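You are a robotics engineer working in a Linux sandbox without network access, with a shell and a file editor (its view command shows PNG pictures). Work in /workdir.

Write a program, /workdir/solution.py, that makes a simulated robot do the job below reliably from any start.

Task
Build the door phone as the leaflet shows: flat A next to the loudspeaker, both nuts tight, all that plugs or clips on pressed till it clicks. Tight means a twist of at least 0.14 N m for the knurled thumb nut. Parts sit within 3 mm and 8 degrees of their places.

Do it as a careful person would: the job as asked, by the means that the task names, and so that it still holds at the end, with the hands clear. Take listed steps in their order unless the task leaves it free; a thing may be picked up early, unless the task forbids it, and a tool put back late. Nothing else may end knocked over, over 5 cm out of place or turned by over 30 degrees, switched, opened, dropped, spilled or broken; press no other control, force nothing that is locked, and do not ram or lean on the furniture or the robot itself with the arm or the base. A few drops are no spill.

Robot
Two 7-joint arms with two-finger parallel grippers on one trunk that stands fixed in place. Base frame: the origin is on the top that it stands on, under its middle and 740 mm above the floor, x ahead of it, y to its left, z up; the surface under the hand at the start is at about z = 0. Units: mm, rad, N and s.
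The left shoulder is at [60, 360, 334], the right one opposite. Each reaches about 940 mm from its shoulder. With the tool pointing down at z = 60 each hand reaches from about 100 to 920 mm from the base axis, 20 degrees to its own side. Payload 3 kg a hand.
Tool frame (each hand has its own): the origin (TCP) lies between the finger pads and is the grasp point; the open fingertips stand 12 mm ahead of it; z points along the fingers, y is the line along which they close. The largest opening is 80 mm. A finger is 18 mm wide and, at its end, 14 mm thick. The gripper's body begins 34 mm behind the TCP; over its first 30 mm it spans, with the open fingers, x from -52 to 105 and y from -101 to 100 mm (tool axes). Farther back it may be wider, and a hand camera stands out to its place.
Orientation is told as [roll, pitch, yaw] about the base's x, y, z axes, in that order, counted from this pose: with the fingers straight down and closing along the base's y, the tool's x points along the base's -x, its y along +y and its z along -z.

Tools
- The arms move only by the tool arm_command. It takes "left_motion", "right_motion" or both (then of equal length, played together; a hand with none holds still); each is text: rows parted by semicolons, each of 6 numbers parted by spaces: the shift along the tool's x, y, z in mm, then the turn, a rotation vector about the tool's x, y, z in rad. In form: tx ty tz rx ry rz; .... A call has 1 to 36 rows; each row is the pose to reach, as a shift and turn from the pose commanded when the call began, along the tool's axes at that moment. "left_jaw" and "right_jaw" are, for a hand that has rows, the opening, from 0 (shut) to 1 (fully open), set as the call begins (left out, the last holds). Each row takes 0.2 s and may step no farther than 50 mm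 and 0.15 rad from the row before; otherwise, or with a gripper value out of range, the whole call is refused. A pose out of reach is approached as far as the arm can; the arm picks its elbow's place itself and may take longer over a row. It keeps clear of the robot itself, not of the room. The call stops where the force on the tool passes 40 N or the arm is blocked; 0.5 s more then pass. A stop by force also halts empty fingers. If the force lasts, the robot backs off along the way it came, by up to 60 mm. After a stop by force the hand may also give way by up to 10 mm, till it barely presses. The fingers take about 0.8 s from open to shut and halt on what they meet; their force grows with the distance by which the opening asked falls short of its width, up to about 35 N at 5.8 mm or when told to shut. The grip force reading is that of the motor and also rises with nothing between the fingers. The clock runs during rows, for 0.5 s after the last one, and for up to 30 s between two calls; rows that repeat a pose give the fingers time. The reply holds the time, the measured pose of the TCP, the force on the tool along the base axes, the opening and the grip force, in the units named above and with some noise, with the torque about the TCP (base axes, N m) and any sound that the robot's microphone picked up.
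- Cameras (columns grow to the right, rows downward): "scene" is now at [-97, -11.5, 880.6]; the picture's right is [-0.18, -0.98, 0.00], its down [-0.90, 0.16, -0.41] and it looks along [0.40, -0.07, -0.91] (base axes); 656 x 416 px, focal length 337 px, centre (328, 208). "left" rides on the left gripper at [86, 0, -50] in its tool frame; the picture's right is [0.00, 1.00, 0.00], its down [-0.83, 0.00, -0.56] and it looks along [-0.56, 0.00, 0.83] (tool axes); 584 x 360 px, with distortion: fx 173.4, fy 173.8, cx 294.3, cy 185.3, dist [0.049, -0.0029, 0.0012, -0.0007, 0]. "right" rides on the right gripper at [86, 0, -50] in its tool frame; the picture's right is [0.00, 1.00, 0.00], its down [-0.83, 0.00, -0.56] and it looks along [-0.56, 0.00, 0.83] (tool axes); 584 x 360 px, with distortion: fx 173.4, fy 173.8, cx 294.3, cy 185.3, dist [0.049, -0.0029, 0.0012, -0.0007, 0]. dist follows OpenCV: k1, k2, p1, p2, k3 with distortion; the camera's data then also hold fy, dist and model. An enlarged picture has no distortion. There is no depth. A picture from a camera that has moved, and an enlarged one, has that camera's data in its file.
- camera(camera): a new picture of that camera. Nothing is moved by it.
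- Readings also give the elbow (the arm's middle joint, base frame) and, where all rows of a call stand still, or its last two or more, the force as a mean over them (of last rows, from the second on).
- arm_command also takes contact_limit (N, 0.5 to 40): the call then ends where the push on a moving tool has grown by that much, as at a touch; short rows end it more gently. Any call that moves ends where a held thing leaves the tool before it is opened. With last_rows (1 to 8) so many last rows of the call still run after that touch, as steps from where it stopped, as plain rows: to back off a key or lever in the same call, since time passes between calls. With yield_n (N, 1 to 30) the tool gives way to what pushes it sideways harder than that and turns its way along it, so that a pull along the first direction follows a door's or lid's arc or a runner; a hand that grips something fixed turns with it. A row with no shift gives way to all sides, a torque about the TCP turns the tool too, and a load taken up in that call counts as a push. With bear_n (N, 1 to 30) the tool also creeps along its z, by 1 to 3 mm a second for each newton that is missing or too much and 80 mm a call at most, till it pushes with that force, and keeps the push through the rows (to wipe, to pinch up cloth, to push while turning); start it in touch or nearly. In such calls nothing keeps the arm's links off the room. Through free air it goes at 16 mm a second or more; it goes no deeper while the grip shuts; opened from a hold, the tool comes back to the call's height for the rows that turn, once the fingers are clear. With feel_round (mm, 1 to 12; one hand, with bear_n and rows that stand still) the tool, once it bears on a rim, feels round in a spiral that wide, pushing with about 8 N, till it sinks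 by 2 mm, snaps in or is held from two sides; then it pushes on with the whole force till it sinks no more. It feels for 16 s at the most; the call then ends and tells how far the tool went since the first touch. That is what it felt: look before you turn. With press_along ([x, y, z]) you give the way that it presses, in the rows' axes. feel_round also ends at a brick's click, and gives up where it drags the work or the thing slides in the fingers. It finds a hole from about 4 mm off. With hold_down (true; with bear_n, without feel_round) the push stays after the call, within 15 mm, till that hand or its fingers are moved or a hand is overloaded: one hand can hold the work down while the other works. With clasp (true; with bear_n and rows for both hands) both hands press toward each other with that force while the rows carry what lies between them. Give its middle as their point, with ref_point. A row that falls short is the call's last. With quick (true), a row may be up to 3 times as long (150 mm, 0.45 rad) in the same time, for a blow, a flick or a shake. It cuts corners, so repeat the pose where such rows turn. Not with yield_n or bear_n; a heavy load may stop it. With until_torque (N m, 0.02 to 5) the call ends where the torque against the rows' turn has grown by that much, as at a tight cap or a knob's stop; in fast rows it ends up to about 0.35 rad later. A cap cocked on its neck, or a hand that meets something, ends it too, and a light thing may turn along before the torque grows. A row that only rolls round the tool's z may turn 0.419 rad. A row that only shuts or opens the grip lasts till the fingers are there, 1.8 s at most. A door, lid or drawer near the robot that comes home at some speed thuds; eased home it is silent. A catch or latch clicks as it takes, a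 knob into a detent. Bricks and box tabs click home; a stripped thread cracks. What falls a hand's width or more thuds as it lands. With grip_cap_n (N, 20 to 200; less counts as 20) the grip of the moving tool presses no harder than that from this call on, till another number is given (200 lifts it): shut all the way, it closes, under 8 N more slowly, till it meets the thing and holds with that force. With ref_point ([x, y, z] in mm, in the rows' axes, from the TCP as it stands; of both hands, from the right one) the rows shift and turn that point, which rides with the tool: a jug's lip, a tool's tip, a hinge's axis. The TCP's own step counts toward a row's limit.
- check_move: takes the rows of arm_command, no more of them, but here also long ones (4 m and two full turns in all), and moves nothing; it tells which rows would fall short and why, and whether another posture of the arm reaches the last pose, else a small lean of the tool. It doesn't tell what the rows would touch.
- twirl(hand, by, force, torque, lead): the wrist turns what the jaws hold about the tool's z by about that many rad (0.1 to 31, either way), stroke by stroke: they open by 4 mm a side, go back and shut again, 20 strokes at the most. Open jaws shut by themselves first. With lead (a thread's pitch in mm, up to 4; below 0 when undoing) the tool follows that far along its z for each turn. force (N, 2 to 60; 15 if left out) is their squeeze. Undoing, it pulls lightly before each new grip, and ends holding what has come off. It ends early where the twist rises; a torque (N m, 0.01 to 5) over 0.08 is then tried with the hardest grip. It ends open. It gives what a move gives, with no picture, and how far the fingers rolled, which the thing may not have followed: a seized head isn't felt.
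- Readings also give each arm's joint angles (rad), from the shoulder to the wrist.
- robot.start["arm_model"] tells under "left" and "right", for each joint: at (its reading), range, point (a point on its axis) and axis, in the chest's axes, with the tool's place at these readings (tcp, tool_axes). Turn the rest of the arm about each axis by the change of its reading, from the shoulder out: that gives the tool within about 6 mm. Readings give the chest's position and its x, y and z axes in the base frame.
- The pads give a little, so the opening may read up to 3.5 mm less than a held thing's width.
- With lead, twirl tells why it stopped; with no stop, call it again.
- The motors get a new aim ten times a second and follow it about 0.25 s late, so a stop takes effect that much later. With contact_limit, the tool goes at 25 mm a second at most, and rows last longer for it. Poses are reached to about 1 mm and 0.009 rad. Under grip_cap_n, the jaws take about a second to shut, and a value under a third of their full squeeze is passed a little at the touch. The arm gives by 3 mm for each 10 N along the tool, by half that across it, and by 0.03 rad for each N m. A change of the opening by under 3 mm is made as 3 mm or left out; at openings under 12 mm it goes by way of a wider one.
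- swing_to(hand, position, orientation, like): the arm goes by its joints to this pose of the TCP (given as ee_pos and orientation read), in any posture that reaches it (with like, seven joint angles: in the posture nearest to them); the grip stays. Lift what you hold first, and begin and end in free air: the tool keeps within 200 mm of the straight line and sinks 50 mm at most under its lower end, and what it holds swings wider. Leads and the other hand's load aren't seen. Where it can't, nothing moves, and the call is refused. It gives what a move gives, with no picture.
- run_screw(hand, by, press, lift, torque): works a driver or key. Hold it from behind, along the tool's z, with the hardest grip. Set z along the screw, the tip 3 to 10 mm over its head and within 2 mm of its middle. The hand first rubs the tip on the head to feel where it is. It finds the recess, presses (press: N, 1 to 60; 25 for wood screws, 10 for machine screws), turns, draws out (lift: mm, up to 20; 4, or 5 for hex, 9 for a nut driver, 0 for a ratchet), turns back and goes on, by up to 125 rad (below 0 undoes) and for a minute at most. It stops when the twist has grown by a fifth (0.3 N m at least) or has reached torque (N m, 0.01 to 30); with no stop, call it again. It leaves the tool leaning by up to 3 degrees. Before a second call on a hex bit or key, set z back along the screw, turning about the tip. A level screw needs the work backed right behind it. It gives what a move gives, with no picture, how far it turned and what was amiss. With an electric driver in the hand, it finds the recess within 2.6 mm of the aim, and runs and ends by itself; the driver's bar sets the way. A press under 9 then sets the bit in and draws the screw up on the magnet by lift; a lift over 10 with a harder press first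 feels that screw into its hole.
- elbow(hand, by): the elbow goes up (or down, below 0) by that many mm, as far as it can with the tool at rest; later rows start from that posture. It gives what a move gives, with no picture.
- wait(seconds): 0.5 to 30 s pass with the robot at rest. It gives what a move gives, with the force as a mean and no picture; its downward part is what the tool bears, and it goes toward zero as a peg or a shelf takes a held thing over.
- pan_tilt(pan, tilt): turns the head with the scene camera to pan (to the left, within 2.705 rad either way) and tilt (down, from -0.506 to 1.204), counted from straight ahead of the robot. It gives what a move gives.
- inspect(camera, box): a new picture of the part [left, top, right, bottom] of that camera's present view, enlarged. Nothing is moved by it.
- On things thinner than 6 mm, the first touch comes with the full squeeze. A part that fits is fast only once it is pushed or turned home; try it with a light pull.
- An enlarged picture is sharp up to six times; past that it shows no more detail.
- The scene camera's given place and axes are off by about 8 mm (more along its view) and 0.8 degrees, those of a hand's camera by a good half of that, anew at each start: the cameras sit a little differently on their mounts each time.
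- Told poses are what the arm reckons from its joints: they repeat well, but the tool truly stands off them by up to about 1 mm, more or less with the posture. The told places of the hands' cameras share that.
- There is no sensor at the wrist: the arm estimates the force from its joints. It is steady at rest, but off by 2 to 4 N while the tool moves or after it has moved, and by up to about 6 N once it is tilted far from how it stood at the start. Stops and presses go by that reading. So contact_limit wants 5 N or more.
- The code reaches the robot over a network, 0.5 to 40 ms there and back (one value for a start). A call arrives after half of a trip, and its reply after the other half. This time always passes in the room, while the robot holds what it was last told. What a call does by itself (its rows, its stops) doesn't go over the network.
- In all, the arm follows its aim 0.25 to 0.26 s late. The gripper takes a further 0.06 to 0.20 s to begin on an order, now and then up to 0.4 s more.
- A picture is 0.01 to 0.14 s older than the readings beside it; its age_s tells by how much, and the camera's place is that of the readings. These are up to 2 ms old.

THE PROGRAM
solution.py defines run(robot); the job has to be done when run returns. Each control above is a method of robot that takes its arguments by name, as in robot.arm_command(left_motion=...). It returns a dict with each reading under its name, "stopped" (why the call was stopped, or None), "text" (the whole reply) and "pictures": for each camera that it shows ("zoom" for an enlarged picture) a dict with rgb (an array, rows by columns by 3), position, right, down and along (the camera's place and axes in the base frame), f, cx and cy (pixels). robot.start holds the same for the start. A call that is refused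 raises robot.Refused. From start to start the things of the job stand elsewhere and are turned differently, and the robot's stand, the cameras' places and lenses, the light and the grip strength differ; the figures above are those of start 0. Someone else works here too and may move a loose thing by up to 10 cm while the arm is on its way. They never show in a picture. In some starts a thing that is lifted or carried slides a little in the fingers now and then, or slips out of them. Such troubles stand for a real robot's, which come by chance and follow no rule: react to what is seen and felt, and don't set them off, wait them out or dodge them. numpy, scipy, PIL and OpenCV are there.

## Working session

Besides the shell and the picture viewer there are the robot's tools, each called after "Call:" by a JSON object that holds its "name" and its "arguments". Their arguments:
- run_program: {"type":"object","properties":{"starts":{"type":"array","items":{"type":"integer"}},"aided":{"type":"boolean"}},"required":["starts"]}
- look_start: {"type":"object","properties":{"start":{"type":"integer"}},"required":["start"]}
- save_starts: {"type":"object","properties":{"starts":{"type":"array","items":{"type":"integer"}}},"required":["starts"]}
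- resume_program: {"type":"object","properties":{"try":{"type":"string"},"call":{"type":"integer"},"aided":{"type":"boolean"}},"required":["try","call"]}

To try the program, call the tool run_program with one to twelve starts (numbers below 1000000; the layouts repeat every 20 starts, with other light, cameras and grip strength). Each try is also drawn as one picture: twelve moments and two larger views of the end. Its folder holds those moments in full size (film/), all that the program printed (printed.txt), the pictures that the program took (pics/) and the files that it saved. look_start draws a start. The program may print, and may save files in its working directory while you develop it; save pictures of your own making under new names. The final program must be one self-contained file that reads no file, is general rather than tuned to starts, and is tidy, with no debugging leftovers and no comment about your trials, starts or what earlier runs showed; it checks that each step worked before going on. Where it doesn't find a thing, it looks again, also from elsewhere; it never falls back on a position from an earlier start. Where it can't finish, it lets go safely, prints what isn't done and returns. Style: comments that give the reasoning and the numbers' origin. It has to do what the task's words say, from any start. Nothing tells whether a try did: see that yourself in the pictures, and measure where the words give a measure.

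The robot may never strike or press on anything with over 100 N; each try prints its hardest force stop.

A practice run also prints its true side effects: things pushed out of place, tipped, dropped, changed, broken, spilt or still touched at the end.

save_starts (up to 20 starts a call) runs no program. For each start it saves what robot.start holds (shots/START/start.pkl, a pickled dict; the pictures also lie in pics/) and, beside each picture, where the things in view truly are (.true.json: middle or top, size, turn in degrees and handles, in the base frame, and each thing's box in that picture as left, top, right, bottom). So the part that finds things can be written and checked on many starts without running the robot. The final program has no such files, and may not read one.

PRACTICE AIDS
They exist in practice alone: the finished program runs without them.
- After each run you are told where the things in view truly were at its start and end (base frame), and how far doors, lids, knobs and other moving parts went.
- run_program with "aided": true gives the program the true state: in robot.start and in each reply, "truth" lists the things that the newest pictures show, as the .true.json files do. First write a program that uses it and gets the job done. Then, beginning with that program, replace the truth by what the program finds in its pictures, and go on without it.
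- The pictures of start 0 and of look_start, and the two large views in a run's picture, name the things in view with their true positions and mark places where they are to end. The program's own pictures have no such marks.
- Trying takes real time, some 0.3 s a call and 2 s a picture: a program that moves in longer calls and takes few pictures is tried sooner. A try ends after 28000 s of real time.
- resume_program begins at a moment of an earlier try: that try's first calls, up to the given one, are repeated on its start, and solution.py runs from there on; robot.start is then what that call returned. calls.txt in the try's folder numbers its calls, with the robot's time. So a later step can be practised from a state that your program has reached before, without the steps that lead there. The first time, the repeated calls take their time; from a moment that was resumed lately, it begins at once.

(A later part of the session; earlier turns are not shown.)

View /workdir/runs/032_start8/film.png

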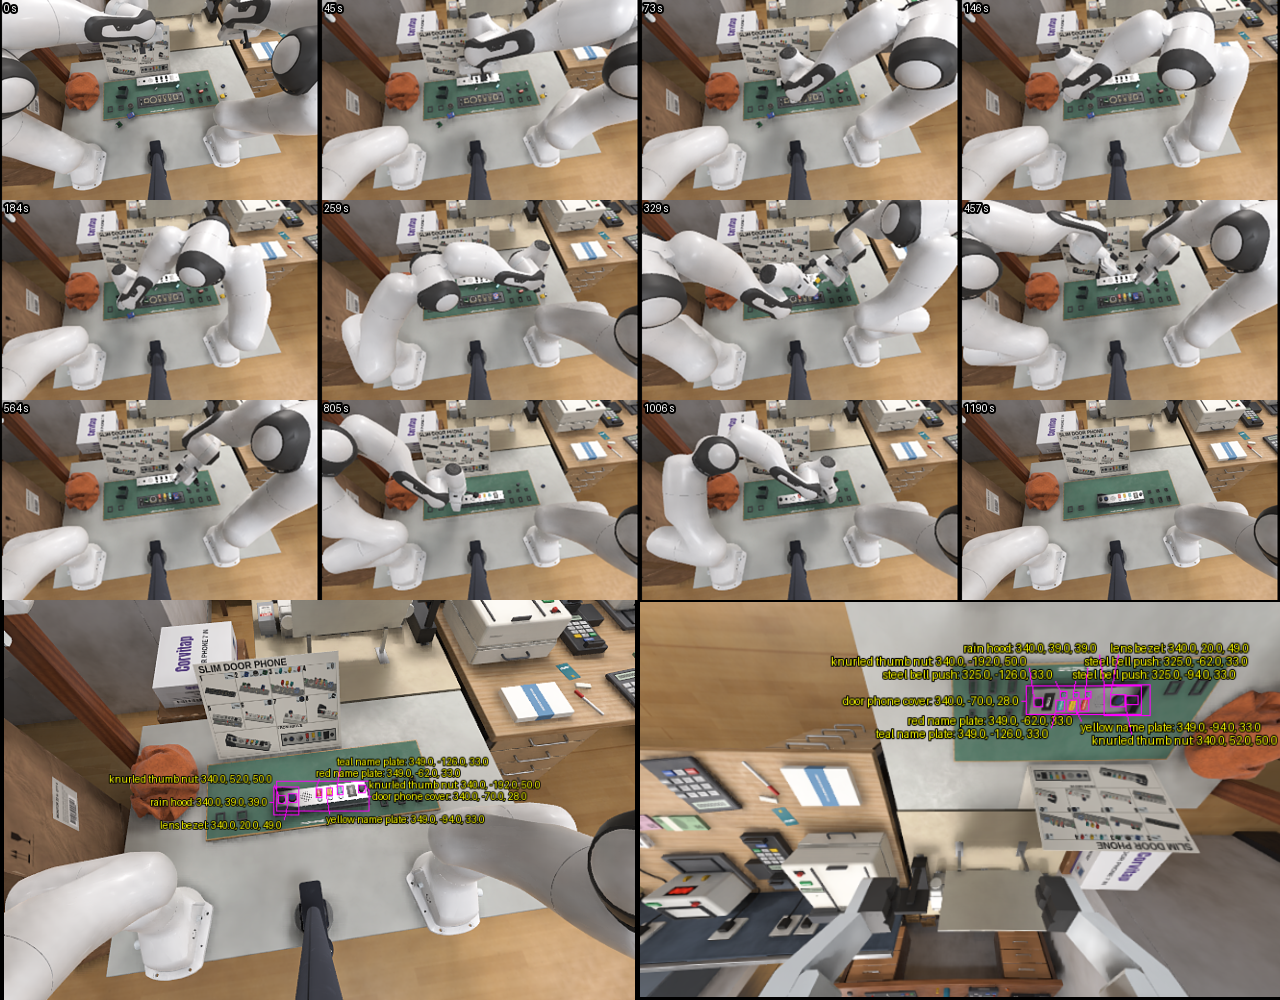

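```bash
cd /workdir && cat src/d_parts.py src/i_plan.py
```

```text
# ---------------------------------------------------------------------------
# The parts: their bulk, where they can be gripped, and where they belong
# ---------------------------------------------------------------------------


def block(size, low, high, at=(0, 0)):
    """A box, or with one size a cylinder, as (frame, size, is round)."""
    return pose([*at, (low + high) / 2]), (size[0], size[-1], high - low), len(size) == 1


def placed_blocks(frame, blocks):
    return [(frame @ own, size, is_round) for own, size, is_round in blocks]


@dataclass(eq=False)
class Kind:
    """One kind of part.

    grips: (block, axis) for each pair of faces that the jaws can take.
    rests: the part's directions that point up when it lies still on a level top, the usual one first.
    seats: where its foot ends up, in the chassis' frame.
    entry: how far it goes in from the first possible touch.
    catch: from how far above its seat a light push no longer takes it down.
    symmetry: how often it looks the same in a full turn; 0 if it is round.
    """

    name: str
    shape: Shape
    blocks: list
    grips: list
    rests: list
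    seats: list
    entry: float
    catch: float = 0.0
    symmetry: int = 1
    clicks: bool = False
    paint: str = "dark"


def round_kind(name, faces, diameter, height, seats, entry, rests=(EZ, -EZ), shank=0, **more):
    whole = block((diameter,), 0, height)
    return Kind(name, Shape(faces, 0.7), [whole], [(block((diameter,), shank, height), 1), (whole, 2)],
                rests, seats, entry, symmetry=0, **more)


def plate_kind(letter, colour, x):
    body, whole = block((14, 26), 7, 25), block((14, 26), 0, 25)
    return Kind(f"name plate {letter}", Shape(plate_faces(colour), 0.7), [whole],
                [(body, 1), (body, 0), (block((11, 23), 0, 25), 2)], (EZ, EX, EY, -EZ), [(x, PLATE_Y, 11)], 7,
                symmetry=2, paint=colour)


CAMERA_BODY, LENS, FOB_BODY = block((30, 30), 5, 17), block((14,), 17, 29), block((28, 40), 5, 19)
HOOD_WALLS = [block((3, 65), 0, 52, (-31, 0))] + [
    block((length, 3), 0, height, (length / 2 - 32.5, y)) for y in (-31, 31) for length, height in ((45, 52), (65, 42))]

CAMERA = Kind("camera module", Shape(camera_faces(), 0.7), [block((30, 30), 0, 17), LENS],
              [(CAMERA_BODY, 1), (CAMERA_BODY, 0), (LENS, 1)], (EZ,), [(CAMERA_X, 0, 11)], 5, 3, clicks=True)
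SPEAKER = round_kind("loudspeaker", speaker_faces(), 36, 15, [(SPEAKER_X, 0, 10)], 5)
FOB = Kind("fob reader", Shape(fob_faces(), 0.7), [block((28, 40), 0, 19)],
           [(FOB_BODY, 1), (FOB_BODY, 0), (block((18, 26), 0, 19), 2)], (EZ, -EZ, EX, -EX), [(FOB_X, 0, 11)], 5,
           2, clicks=True, paint="blue")
PLATES = [plate_kind(*plate) for plate in zip("ABC", ("red", "yellow", "teal"), FLATS_X)]
# The push beside the fob reader goes in first, while the fingers still have room on its other side.
PUSH = round_kind("bell push", push_faces(), 13, 26, [(x, PUSH_Y, 11) for x in FLATS_X[::-1]], 7, rests=(EX, -EZ),
                  shank=7, catch=1.5, clicks=True, paint="steel")
# The cover is taken at its middle, as the pads can't keep it level from elsewhere.
COVER = Kind("cover", Shape(cover_faces()), [block((276, 58), 0, 30)], [(block((14, 58), 0, 30), 1)], (EZ,),
             [(0, 0, 4)], 20, paint="steel")
NUT = round_kind("thumb nut", nut_faces(), 20, 15, [(x, 0, 34) for x in (-STUD_X, STUD_X)], 8, (EZ, EX), catch=5)
BEZEL = round_kind("lens bezel", bezel_faces(), 26, 12, [(CAMERA_X, 0, 34)], 6, catch=3, clicks=True)
# The hood is taken over its centre of mass; pressed nearer its closed end, it tips instead of clicking.
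HOOD = Kind("rain hood", Shape(hood_faces()), HOOD_WALLS,
            [(block((22, 65), 0, 52, (-11, 0)), 1), (block((3, 20), 0, 52, (-31, 0)), 0)], (EZ, EX, EY, -EY),
            [(-109, 0, 4)], 30, 25, clicks=True)

# In the order of the leaflet's steps.
KINDS = [CAMERA, SPEAKER, FOB, *PLATES, PUSH, COVER, NUT, BEZEL, HOOD]
STEPS = [(kind, seat) for kind in KINDS for seat in kind.seats]

FIXTURE = Shape(base_faces() + socket_faces() + nest_faces(), 2)
LEAFLET = Shape(leaflet_faces(), 2)
# Board, nests and chassis in the chassis' frame; then the heap of cloth and the post beyond the board's TOP end.
BENCH = ([block(BOARD_SIZE, -BOARD_TOP, 0, BOARD_MIDDLE), block(CRADLE, 0, 5), block((270, 52), 0, 10),
          block((27, 27), 0, 16, (CAMERA_X, 0)), block((43.4,), 0, 15, (SPEAKER_X, 0)),
          block((25, 33), 0, 16, (FOB_X, 0))]
         + [block(outer, 0, NEST_HEIGHT, at) for outer, _, at in NESTS]
         + [block((16, 46), 0, 18, (x, 0)) for x in FLATS_X]
         + [block((size,), 0, top, (x, 0)) for x in (-STUD_X, STUD_X) for size, top in ((9, 31), (5, 42))]
         + [block((230,), -BOARD_TOP, 70, (-489, 121)), block((170,), 0, 135, (-489, 121)),
            block((140,), 0, 900, (-710, 210))])
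TABLE = block((4000, 4000), -100, 0)
LEAFLET_BLOCKS = placed_blocks(LEAFLET_SHEET, [block(LEAFLET_SIZE, -150, 0, (0, 155))])


@functools.lru_cache(maxsize=2)
def assembly(seated):
    """The chassis with these parts built in.

    The base's edges don't count, as it is dark on dark. Nor do those of the small parts, which have
    play, except when the cover is next: then they hide the sockets, and the cover has to pass over them.
    """
    faces, backing = socket_faces(), base_faces()
    cover_is_next = STEPS[len(seated):][:1] == [(COVER, COVER.seats[0])]
    for kind, seat in seated:
        counted = faces if kind is COVER or cover_is_next else backing
        counted.extend((corners + seat, colour) for corners, colour in kind.shape.faces)
    return Shape(faces, backing=backing)


@dataclass(eq=False)
class Part:
    """A part and where it was last seen; hold is the tool's pose in its frame while a hand has it."""

    kind: Kind
    frame: np.ndarray
    score: float = 0.0
    hand: str = None
    hold: np.ndarray = None
    width: float = 0.0

    @property
    def middle(self):
        return place(self.frame, self.kind.shape.middle)


class Scene:
    """Where everything is believed to be."""

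    def __init__(self):
        self.chassis = self.leaflet = None
        self.loose = []  # parts that lie about
        self.seated = ()  # (kind, seat) of the parts that are built in
        self.lost_at = None  # where a part was last before it went missing
        self.failed = []  # (hand, tool pose) of the picks that came to nothing

    def lose(self, part):
        self.loose = [other for other in self.loose if other is not part]
        self.lost_at = part.middle

    def seat_frame(self, seat):
        return self.chassis @ pose(seat)

    def items(self, without=None):
        """(kind, frame) of all parts that aren't in a hand."""
        return ([(kind, self.seat_frame(seat)) for kind, seat in self.seated]
                + [(part.kind, part.frame) for part in self.loose if part is not without])

    def blocks(self, without=None):
        blocks = [TABLE]
        if self.chassis is not None:
            blocks += placed_blocks(self.chassis, BENCH)
        if self.leaflet is not None:
            blocks += placed_blocks(self.leaflet, LEAFLET_BLOCKS)
        for kind, frame in self.items(without):
            blocks += placed_blocks(frame, kind.blocks)
        return blocks

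    def level(self, points, margin=0.0):
        """Height of the table, or of the board for places within that margin of it."""
        local = place(inverse(self.chassis), points)[..., :2] - BOARD_MIDDLE
< truncated lines 203-251 >
...nes.mean(1), 0)
                for k in np.flatnonzero(area >= 40):
                    tools.append(frame @ pose(axes @ [sides[k], 0, tips[k] - FINGERTIP], axes))
                    widths.append(size[axis])
                    costs.append(3 * shortfall(area[k], 100 if by_wall else 160) + 0.04 * abs(sides[k]) + 0.15 * number)
    tools, widths, costs = np.array(tools), np.array(widths, float), np.array(costs)
    # The fingers may touch nothing of the part but the faces that they take.
    own, deeper = Blocks(kind.blocks), tools @ pose(EZ)
    free = ((own.gap(placed_balls(deeper, finger_balls(widths + 1)), 2) > 0.4)
            & (own.gap(placed_balls(deeper, GRIPPER_BODY), 2) > 1))
    return tools[free], widths[free], costs[free]


def lean(tools):
    return np.arccos(np.clip(-tools[..., 2, 2], -1, 1))


def spins(kind):
    return SPINS if kind.symmetry == 0 else SPINS[:1]


def spun_toward(kind, frame, direction):
    """A round part's frame, spun so that its x comes nearest to that direction."""
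    x, y, _ = direction @ frame[:3, :3]
    return frame @ pose(axes=about(2, np.arctan2(y, x))) if kind.symmetry == 0 else frame


def cheapest(costs, finish, patience=400, floor=0.1):
    """The best (total, result) of finish(k) -> (more cost, result), tried in the order of the costs.

    floor is about the least that finish adds.
    """
    best = NO_WAY
    for k in np.argsort(costs)[:patience]:
        if costs[k] >= best[0] - floor:
            break
        more, result = finish(k)
        best = min(best, (costs[k] + more, result), key=lambda option: option[0])
    return best


def remembered(method):
    """Keeps a planner's answers, for poses that agree to a few millimetres and degrees."""
    @functools.wraps(method)
    def lookup(self, *arguments):
        key = (method, *(tuple(np.round(a[:3] * [9, 9, 9, 0.07] + 0.13).ravel()) if isinstance(a, np.ndarray) else a
                         for a in arguments))
        if key not in self.answers:
            self.answers[key] = method(self, *arguments)
        return self.answers[key]
    return lookup


@dataclass
class Pick:
    """A way to take a part. tool and hold are the hand's pose in the part's frame, before and after the jaws shut.

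    spin is the turn of a round part's frame about its axis that they go with.
    """

    hand: str
    spin: np.ndarray
    tool: np.ndarray
    hold: np.ndarray
    width: float
    opening: float


class Planner:
    """Weighs the ways to get one part to one seat. A cost of 1 is a noticeable drawback."""

    def __init__(self, rig, part, seat):
        self.rig, self.scene, self.part, self.kind, self.seat = rig, rig.scene, part, part.kind, seat
        self.room = Blocks(self.scene.blocks(without=part))
        self.answers = {}

    @remembered
    def reach(self, hand, tool):
        """The cost of swinging to above a pose and coming down to it."""
        above, joints = self.rig.posture(hand, raised(tool, SWING_HEIGHT), self.room)
        if above == np.inf:
            return above
        below, lower = self.rig.posture(hand, tool, self.room, joints)
        return 0.3 * above + 0.7 * below if below < np.inf and abs(lower[6] - joints[6]) < 1.2 else np.inf

    def crowding(self, tools, openings, least=LEAST_GAP):
        """The cost of how near the gripper comes to things, for many poses at once."""
        gaps = self.room.gap(placed_balls(tools, GRIPPER_BODY), 10) - 2
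        for opening in openings:
            near = gaps >= least
            if near.any():
                fingers = finger_balls(np.broadcast_to(opening, len(tools))[near])
                gaps[near] = np.minimum(gaps[near], self.room.gap(placed_balls(tools[near], fingers), 5))
        return np.where(gaps >= least, 1.5 * shortfall(gaps, 4.5), np.inf)

    def placing(self, hand, hold, width, frames, costs=0.0):
        """(cost, frame) of the best of these frames to put the part in."""
        tools = frames @ hold
        costs = costs + np.where(lean(tools) < STEEPEST, 3 * lean(tools) ** 2, np.inf)
        upright = np.isfinite(costs)
        if upright.any():
            # The margin is there for the error of a grip; a hold that has been measured needs less.
            least = LEAST_GAP / 3 if hold is self.part.hold else LEAST_GAP
            costs[upright] += self.crowding(tools[upright], (width, width + LET_GO), least)
        return cheapest(costs, lambda k: (self.reach(hand, tools[k]), frames[k]), 60)

    def seating(self, hand, hold, width, frame=None):
        # A nut is turned about the tool's own axis.
        if self.kind is NUT and (lean(hold) > 0.06 or np.hypot(*hold[:2, 3]) > 1.5):
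            return NO_WAY
        frames = self.scene.seat_frame(self.seat) @ spins(self.kind) if frame is None else frame[None]
        return self.placing(hand, hold, width, frames)

    def free_places(self):
        """Frames in which the part lies flat on the board, and costs for little room and odd attitudes."""
        frames, costs = [], []
        loose = Blocks([b for b in self.scene.blocks(without=self.part)[1:] if b[1][:2] != BOARD_SIZE])
        for (number, up), yaw in itertools.product(rests_of(self.kind), np.arange(8) * np.pi / 4):
            flat = grounded(self.kind, turn(EZ * yaw) @ shortest_turn(up, EZ))
            # Best is the turn that it has in the phone; a part that lies is best taken with its top away from the robot.
            askew = angle_between(flat[:3, 1 if up[2] else 2], EY)
            for x, y in itertools.product(np.arange(-300, 301, 30), (-62, 30, 70, 100, 130)):
                frames.append(self.scene.chassis @ shifted(flat, [x, y, 0]))
                costs.append(3 * (number > 0) + 0.6 * askew + abs(x) / 400)
        frames, corners = np.array(frames), as_balls(self.kind.shape.points[::len(self.kind.shape.points) // 40])
        outlines = placed_balls(frames, corners)
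        gaps = loose.gap(outlines)
        gaps[~self.scene.level(outlines[..., :3]).all(1) | (gaps < 6)] = -np.inf
        # Where it lies now it has just proved awkward.
        stays = np.linalg.norm(frames[:, :2, 3] - self.part.frame[:2, 3], axis=1) < 40
        costs = costs + 3 * shortfall(gaps, 45) + stays
        return frames[np.isfinite(costs)], costs[np.isfinite(costs)]

    def setting_down(self, hand, hold, width):
        frames, costs = self.free_places
        frames = frames @ inverse(spun_toward(self.kind, np.eye(4), -hold[:3, 2]))
        best = np.argsort(costs + 3 * lean(frames @ hold) ** 2 + 99 * (lean(frames @ hold) > STEEPEST))[:150]
        return self.placing(hand, hold, width, frames[best], costs[best])

    @functools.lru_cache(maxsize=2)
    def seatable(self, hand):
        """Straight holds that this hand can seat the part with: tools, widths and costs."""
        tools, widths, costs = holds(self.kind)
        straight = np.flatnonzero((lean(tools) < 0.1) & (np.abs(tools[:, :2, 3]).max(1) < 7))
        costs = np.array([costs[k] + self.seating(hand, tools[k], widths[k])[0] for k in straight])
        good, turns = straight[np.isfinite(costs)], spins(self.kind)[::3]
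        return ((turns[:, None] @ tools[good]).reshape(-1, 4, 4), np.tile(widths[good], len(turns)),
                np.tile(costs[np.isfinite(costs)], len(turns)))

    @remembered
    def meeting(self, giver, offset):
        """(cost, the giver's pose) for a hand-over; offset is the taker's pose in the giver's frame."""
        # Both hands come from above and from their own sides, as far as the angle between them lets them.
        apart = unit(EZ - offset[:3, 2])
        below = unit(EZ + offset[:3, 2] + 0.01 * unit(np.cross(apart, EX + 0.3 * EY)))
        own, across = frame_along(below, apart), frame_along(-EZ, -HANDS[giver] * EY)
        options = [(0.8 * np.abs(turns).sum() + z / 200, pose(place(self.scene.chassis, [x, 30, z]),
                    turn(EZ * turns[0]) @ turn(EY * turns[1]) @ turn(EX * turns[2]) @ across @ own.T))
                   for turns in itertools.product((0, -0.5, 0.5), (0, -0.5, 0.5, -1.2, 1.2), (0, -0.3, 0.3))
                   for x in (-90, 0, 90) for z in (150, 240)]
        return cheapest(np.array([cost for cost, _ in options]),
                        lambda k: (self.pair_cost(giver, options[k][1], options[k][1] @ offset), options[k][1]), 90, 1.0)

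    def pair_cost(self, giver, giving, taking):
        tools = np.array([giving, backed_off(giving, HOVER), taking, backed_off(taking, HOVER)])
        if self.room.gap(placed_balls(tools, GRIPPER_BODY)).min() < 30:
            return np.inf
        first, joints = self.rig.posture(giver, giving, self.room)
        if first == np.inf:
            return first
        # The grippers are checked against each other more finely; here only the arm behind the giver counts.
        arm = obstacle(giver, joints)[:-len(GRIPPER_BODY) - 2]
        return first + max(best_posture(OTHER[giver], tool, self.room, arm)[0] for tool in tools[2:])

    def takers(self, giver, hold, width):
        """The other hand's holds that leave the giver room: costs, picks, and the taker's poses in the giver's frame."""
        taker, least = OTHER[giver], 1.0 if hold is self.part.hold else 2.0
        tools, widths, costs = self.seatable(taker)
        offsets, gaps = inverse(hold) @ tools, np.full(len(tools), np.inf)
        fingers = Blocks(finger_blocks(width) + finger_blocks(width + 2 * LET_GO))
        # Fingers against fingers, the taker's body against the giver's fingers, and all of it against the giver's body.
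        for gap in (lambda k: fingers.gap(placed_balls(offsets[k], finger_balls(widths[k])), 6),
                    lambda k: fingers.gap(placed_balls(offsets[k], finger_balls(widths[k] + 10)), 6),
                    lambda k: fingers.gap(placed_balls(offsets[k], GRIPPER_BODY)) - 8,
                    lambda k: ball_gap(placed_balls(offsets[k], finger_balls(widths[k] + 10)[:, ::8]), GRIPPER_BODY) - 8,
                    lambda k: ball_gap(placed_balls(offsets[k], GRIPPER_BODY), GRIPPER_BODY) - 8):
            left = np.flatnonzero(gaps >= least)
            if len(left):
                gaps[left] = np.minimum(gaps[left], gap(left))
        picks = [Pick(taker, np.eye(4), tool, tool, width, width + 10) for tool, width in zip(tools, widths)]
        return costs + np.where(gaps >= least, 2 * shortfall(gaps, 5), np.inf), picks, offsets

    def handing(self, giver, hold, width):
        """(cost, the giver's pose) for passing the part to the other hand."""
        costs, _, offsets = self.takers(giver, hold, width)
        return cheapest(costs, lambda k: self.meeting(giver, offsets[k]), 10, 2.2)

    def taking(self, giver, hold, width, giving):
        """(cost, the other hand's pick) with the giver at that pose."""
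        costs, picks, offsets = self.takers(giver, hold, width)
        return cheapest(costs, lambda k: (self.pair_cost(giver, giving, giving @ offsets[k]), picks[k]), 40)

    def picks(self):
        """Every way to take the part where it lies, the arms aside: costs and (hold's number, spin, tool, opening)."""
        kind, frame = self.kind, self.part.frame
        tools, widths, costs = holds(kind)
        # Spun so that a round part that lies has holds that close level.
        up = EZ if abs(frame[2, 2]) < 0.99 else self.scene.chassis[:3, 0]
        turns = inverse(frame) @ spun_toward(kind, frame, up) @ spins(kind)
        spin, index = np.nonzero(lean(frame @ turns[:, None] @ tools) < STEEPEST)
        frames, widths = frame @ turns[spin], widths[index]
        costs = costs[index] + 2 * lean(frames @ tools[index]) ** 2
        all_costs, options = [], []
        # The jaws square a part that they meet 5 degrees askew, which may gain room beside the leaflet.
        for roll, spare, drawback in ((0, 12, 0), (0, 7, 0.3), (0, 4.5, 0.9), (-0.09, 9, 1), (0.09, 9, 1)):
            rolled, openings = tools[index] @ pose(axes=turn(EX * roll)), np.minimum(widths + spare, FULL_OPENING)
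            for batch in np.array_split(np.arange(len(index)), len(index) // 400 + 1):
                if len(batch):
                    crowding = self.crowding(frames[batch] @ rolled[batch], (openings[batch], widths[batch]))
                    for k, cost in zip(batch[np.isfinite(crowding)], crowding[np.isfinite(crowding)]):
                        all_costs.append(costs[k] + cost + drawback)
                        options.append((index[k], turns[spin[k]], rolled[k], openings[k]))
        return np.array(all_costs), options

    def setbacks(self, hand, tools):
        """The cost of being like picks that failed: within about 25 mm and 25 degrees, the more so with the same hand."""
        return sum((1 + (hand == other)) * np.exp(-(((tools - failed)[:, :3] / [0.6, 0.6, 0.6, 25]) ** 2).sum((1, 2)))
                   for other, failed in self.scene.failed)

    @remembered
    def onward(self, way, hand, index):
        """The cost of going on in that way with one of the listed holds."""
        tools, widths, _ = holds(self.kind)
        return way(hand, tools[index], widths[index])[0]

    def pick(self, only_to_move=False):
        """The best pick: one that can be seated at once, else one to hand over, else one to put it elsewhere."""
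        self.room = Blocks(self.scene.blocks(without=self.part))
        costs, options = self.picks()
        if not options:
            return None
        listed, widths, _ = holds(self.kind)
        tools = self.part.frame @ np.array([spin @ tool for _, spin, tool, _ in options])
        # A hand that is there already saves a swing, the more so if it needn't turn.
        near = {hand: np.linalg.norm(self.rig.tool(hand)[:3, 3] - self.part.middle) < 220 for hand in HANDS}
        turns = {hand: np.linalg.norm(tools[:, :3, :3] - self.rig.tool(hand)[:3, :3], axis=(1, 2)) for hand in HANDS}
        costs = np.concatenate([costs + (0.15 * turns[hand] if near[hand] else 0.6) + self.setbacks(hand, tools)
                                for hand in HANDS])
        best = NO_WAY
        ways = (self.seating, 0, 0.2), (self.handing, 1, 3.5), (self.setting_down, 8, 0.6)
        for way, extra, floor in ways[2 * only_to_move:]:
            def finish(k):
                hand, (index, spin, tool, opening) = list(HANDS)[k // len(options)], options[k % len(options)]
                # Holds from above are seated, holds from the side or from below handed over.
                if way == (self.seating if lean(listed[index]) > STEEPEST else self.handing):
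                    return NO_WAY
                cost = self.reach(hand, tools[k % len(options)])
                cost += self.onward(way, hand, index) if cost < np.inf else 0
                return cost, Pick(hand, spin, tool, listed[index], widths[index], opening)
            if best[0] > extra + floor:
                best = min(best, cheapest(costs + extra, finish, len(costs), floor), key=lambda option: option[0])
        return best[1]
```

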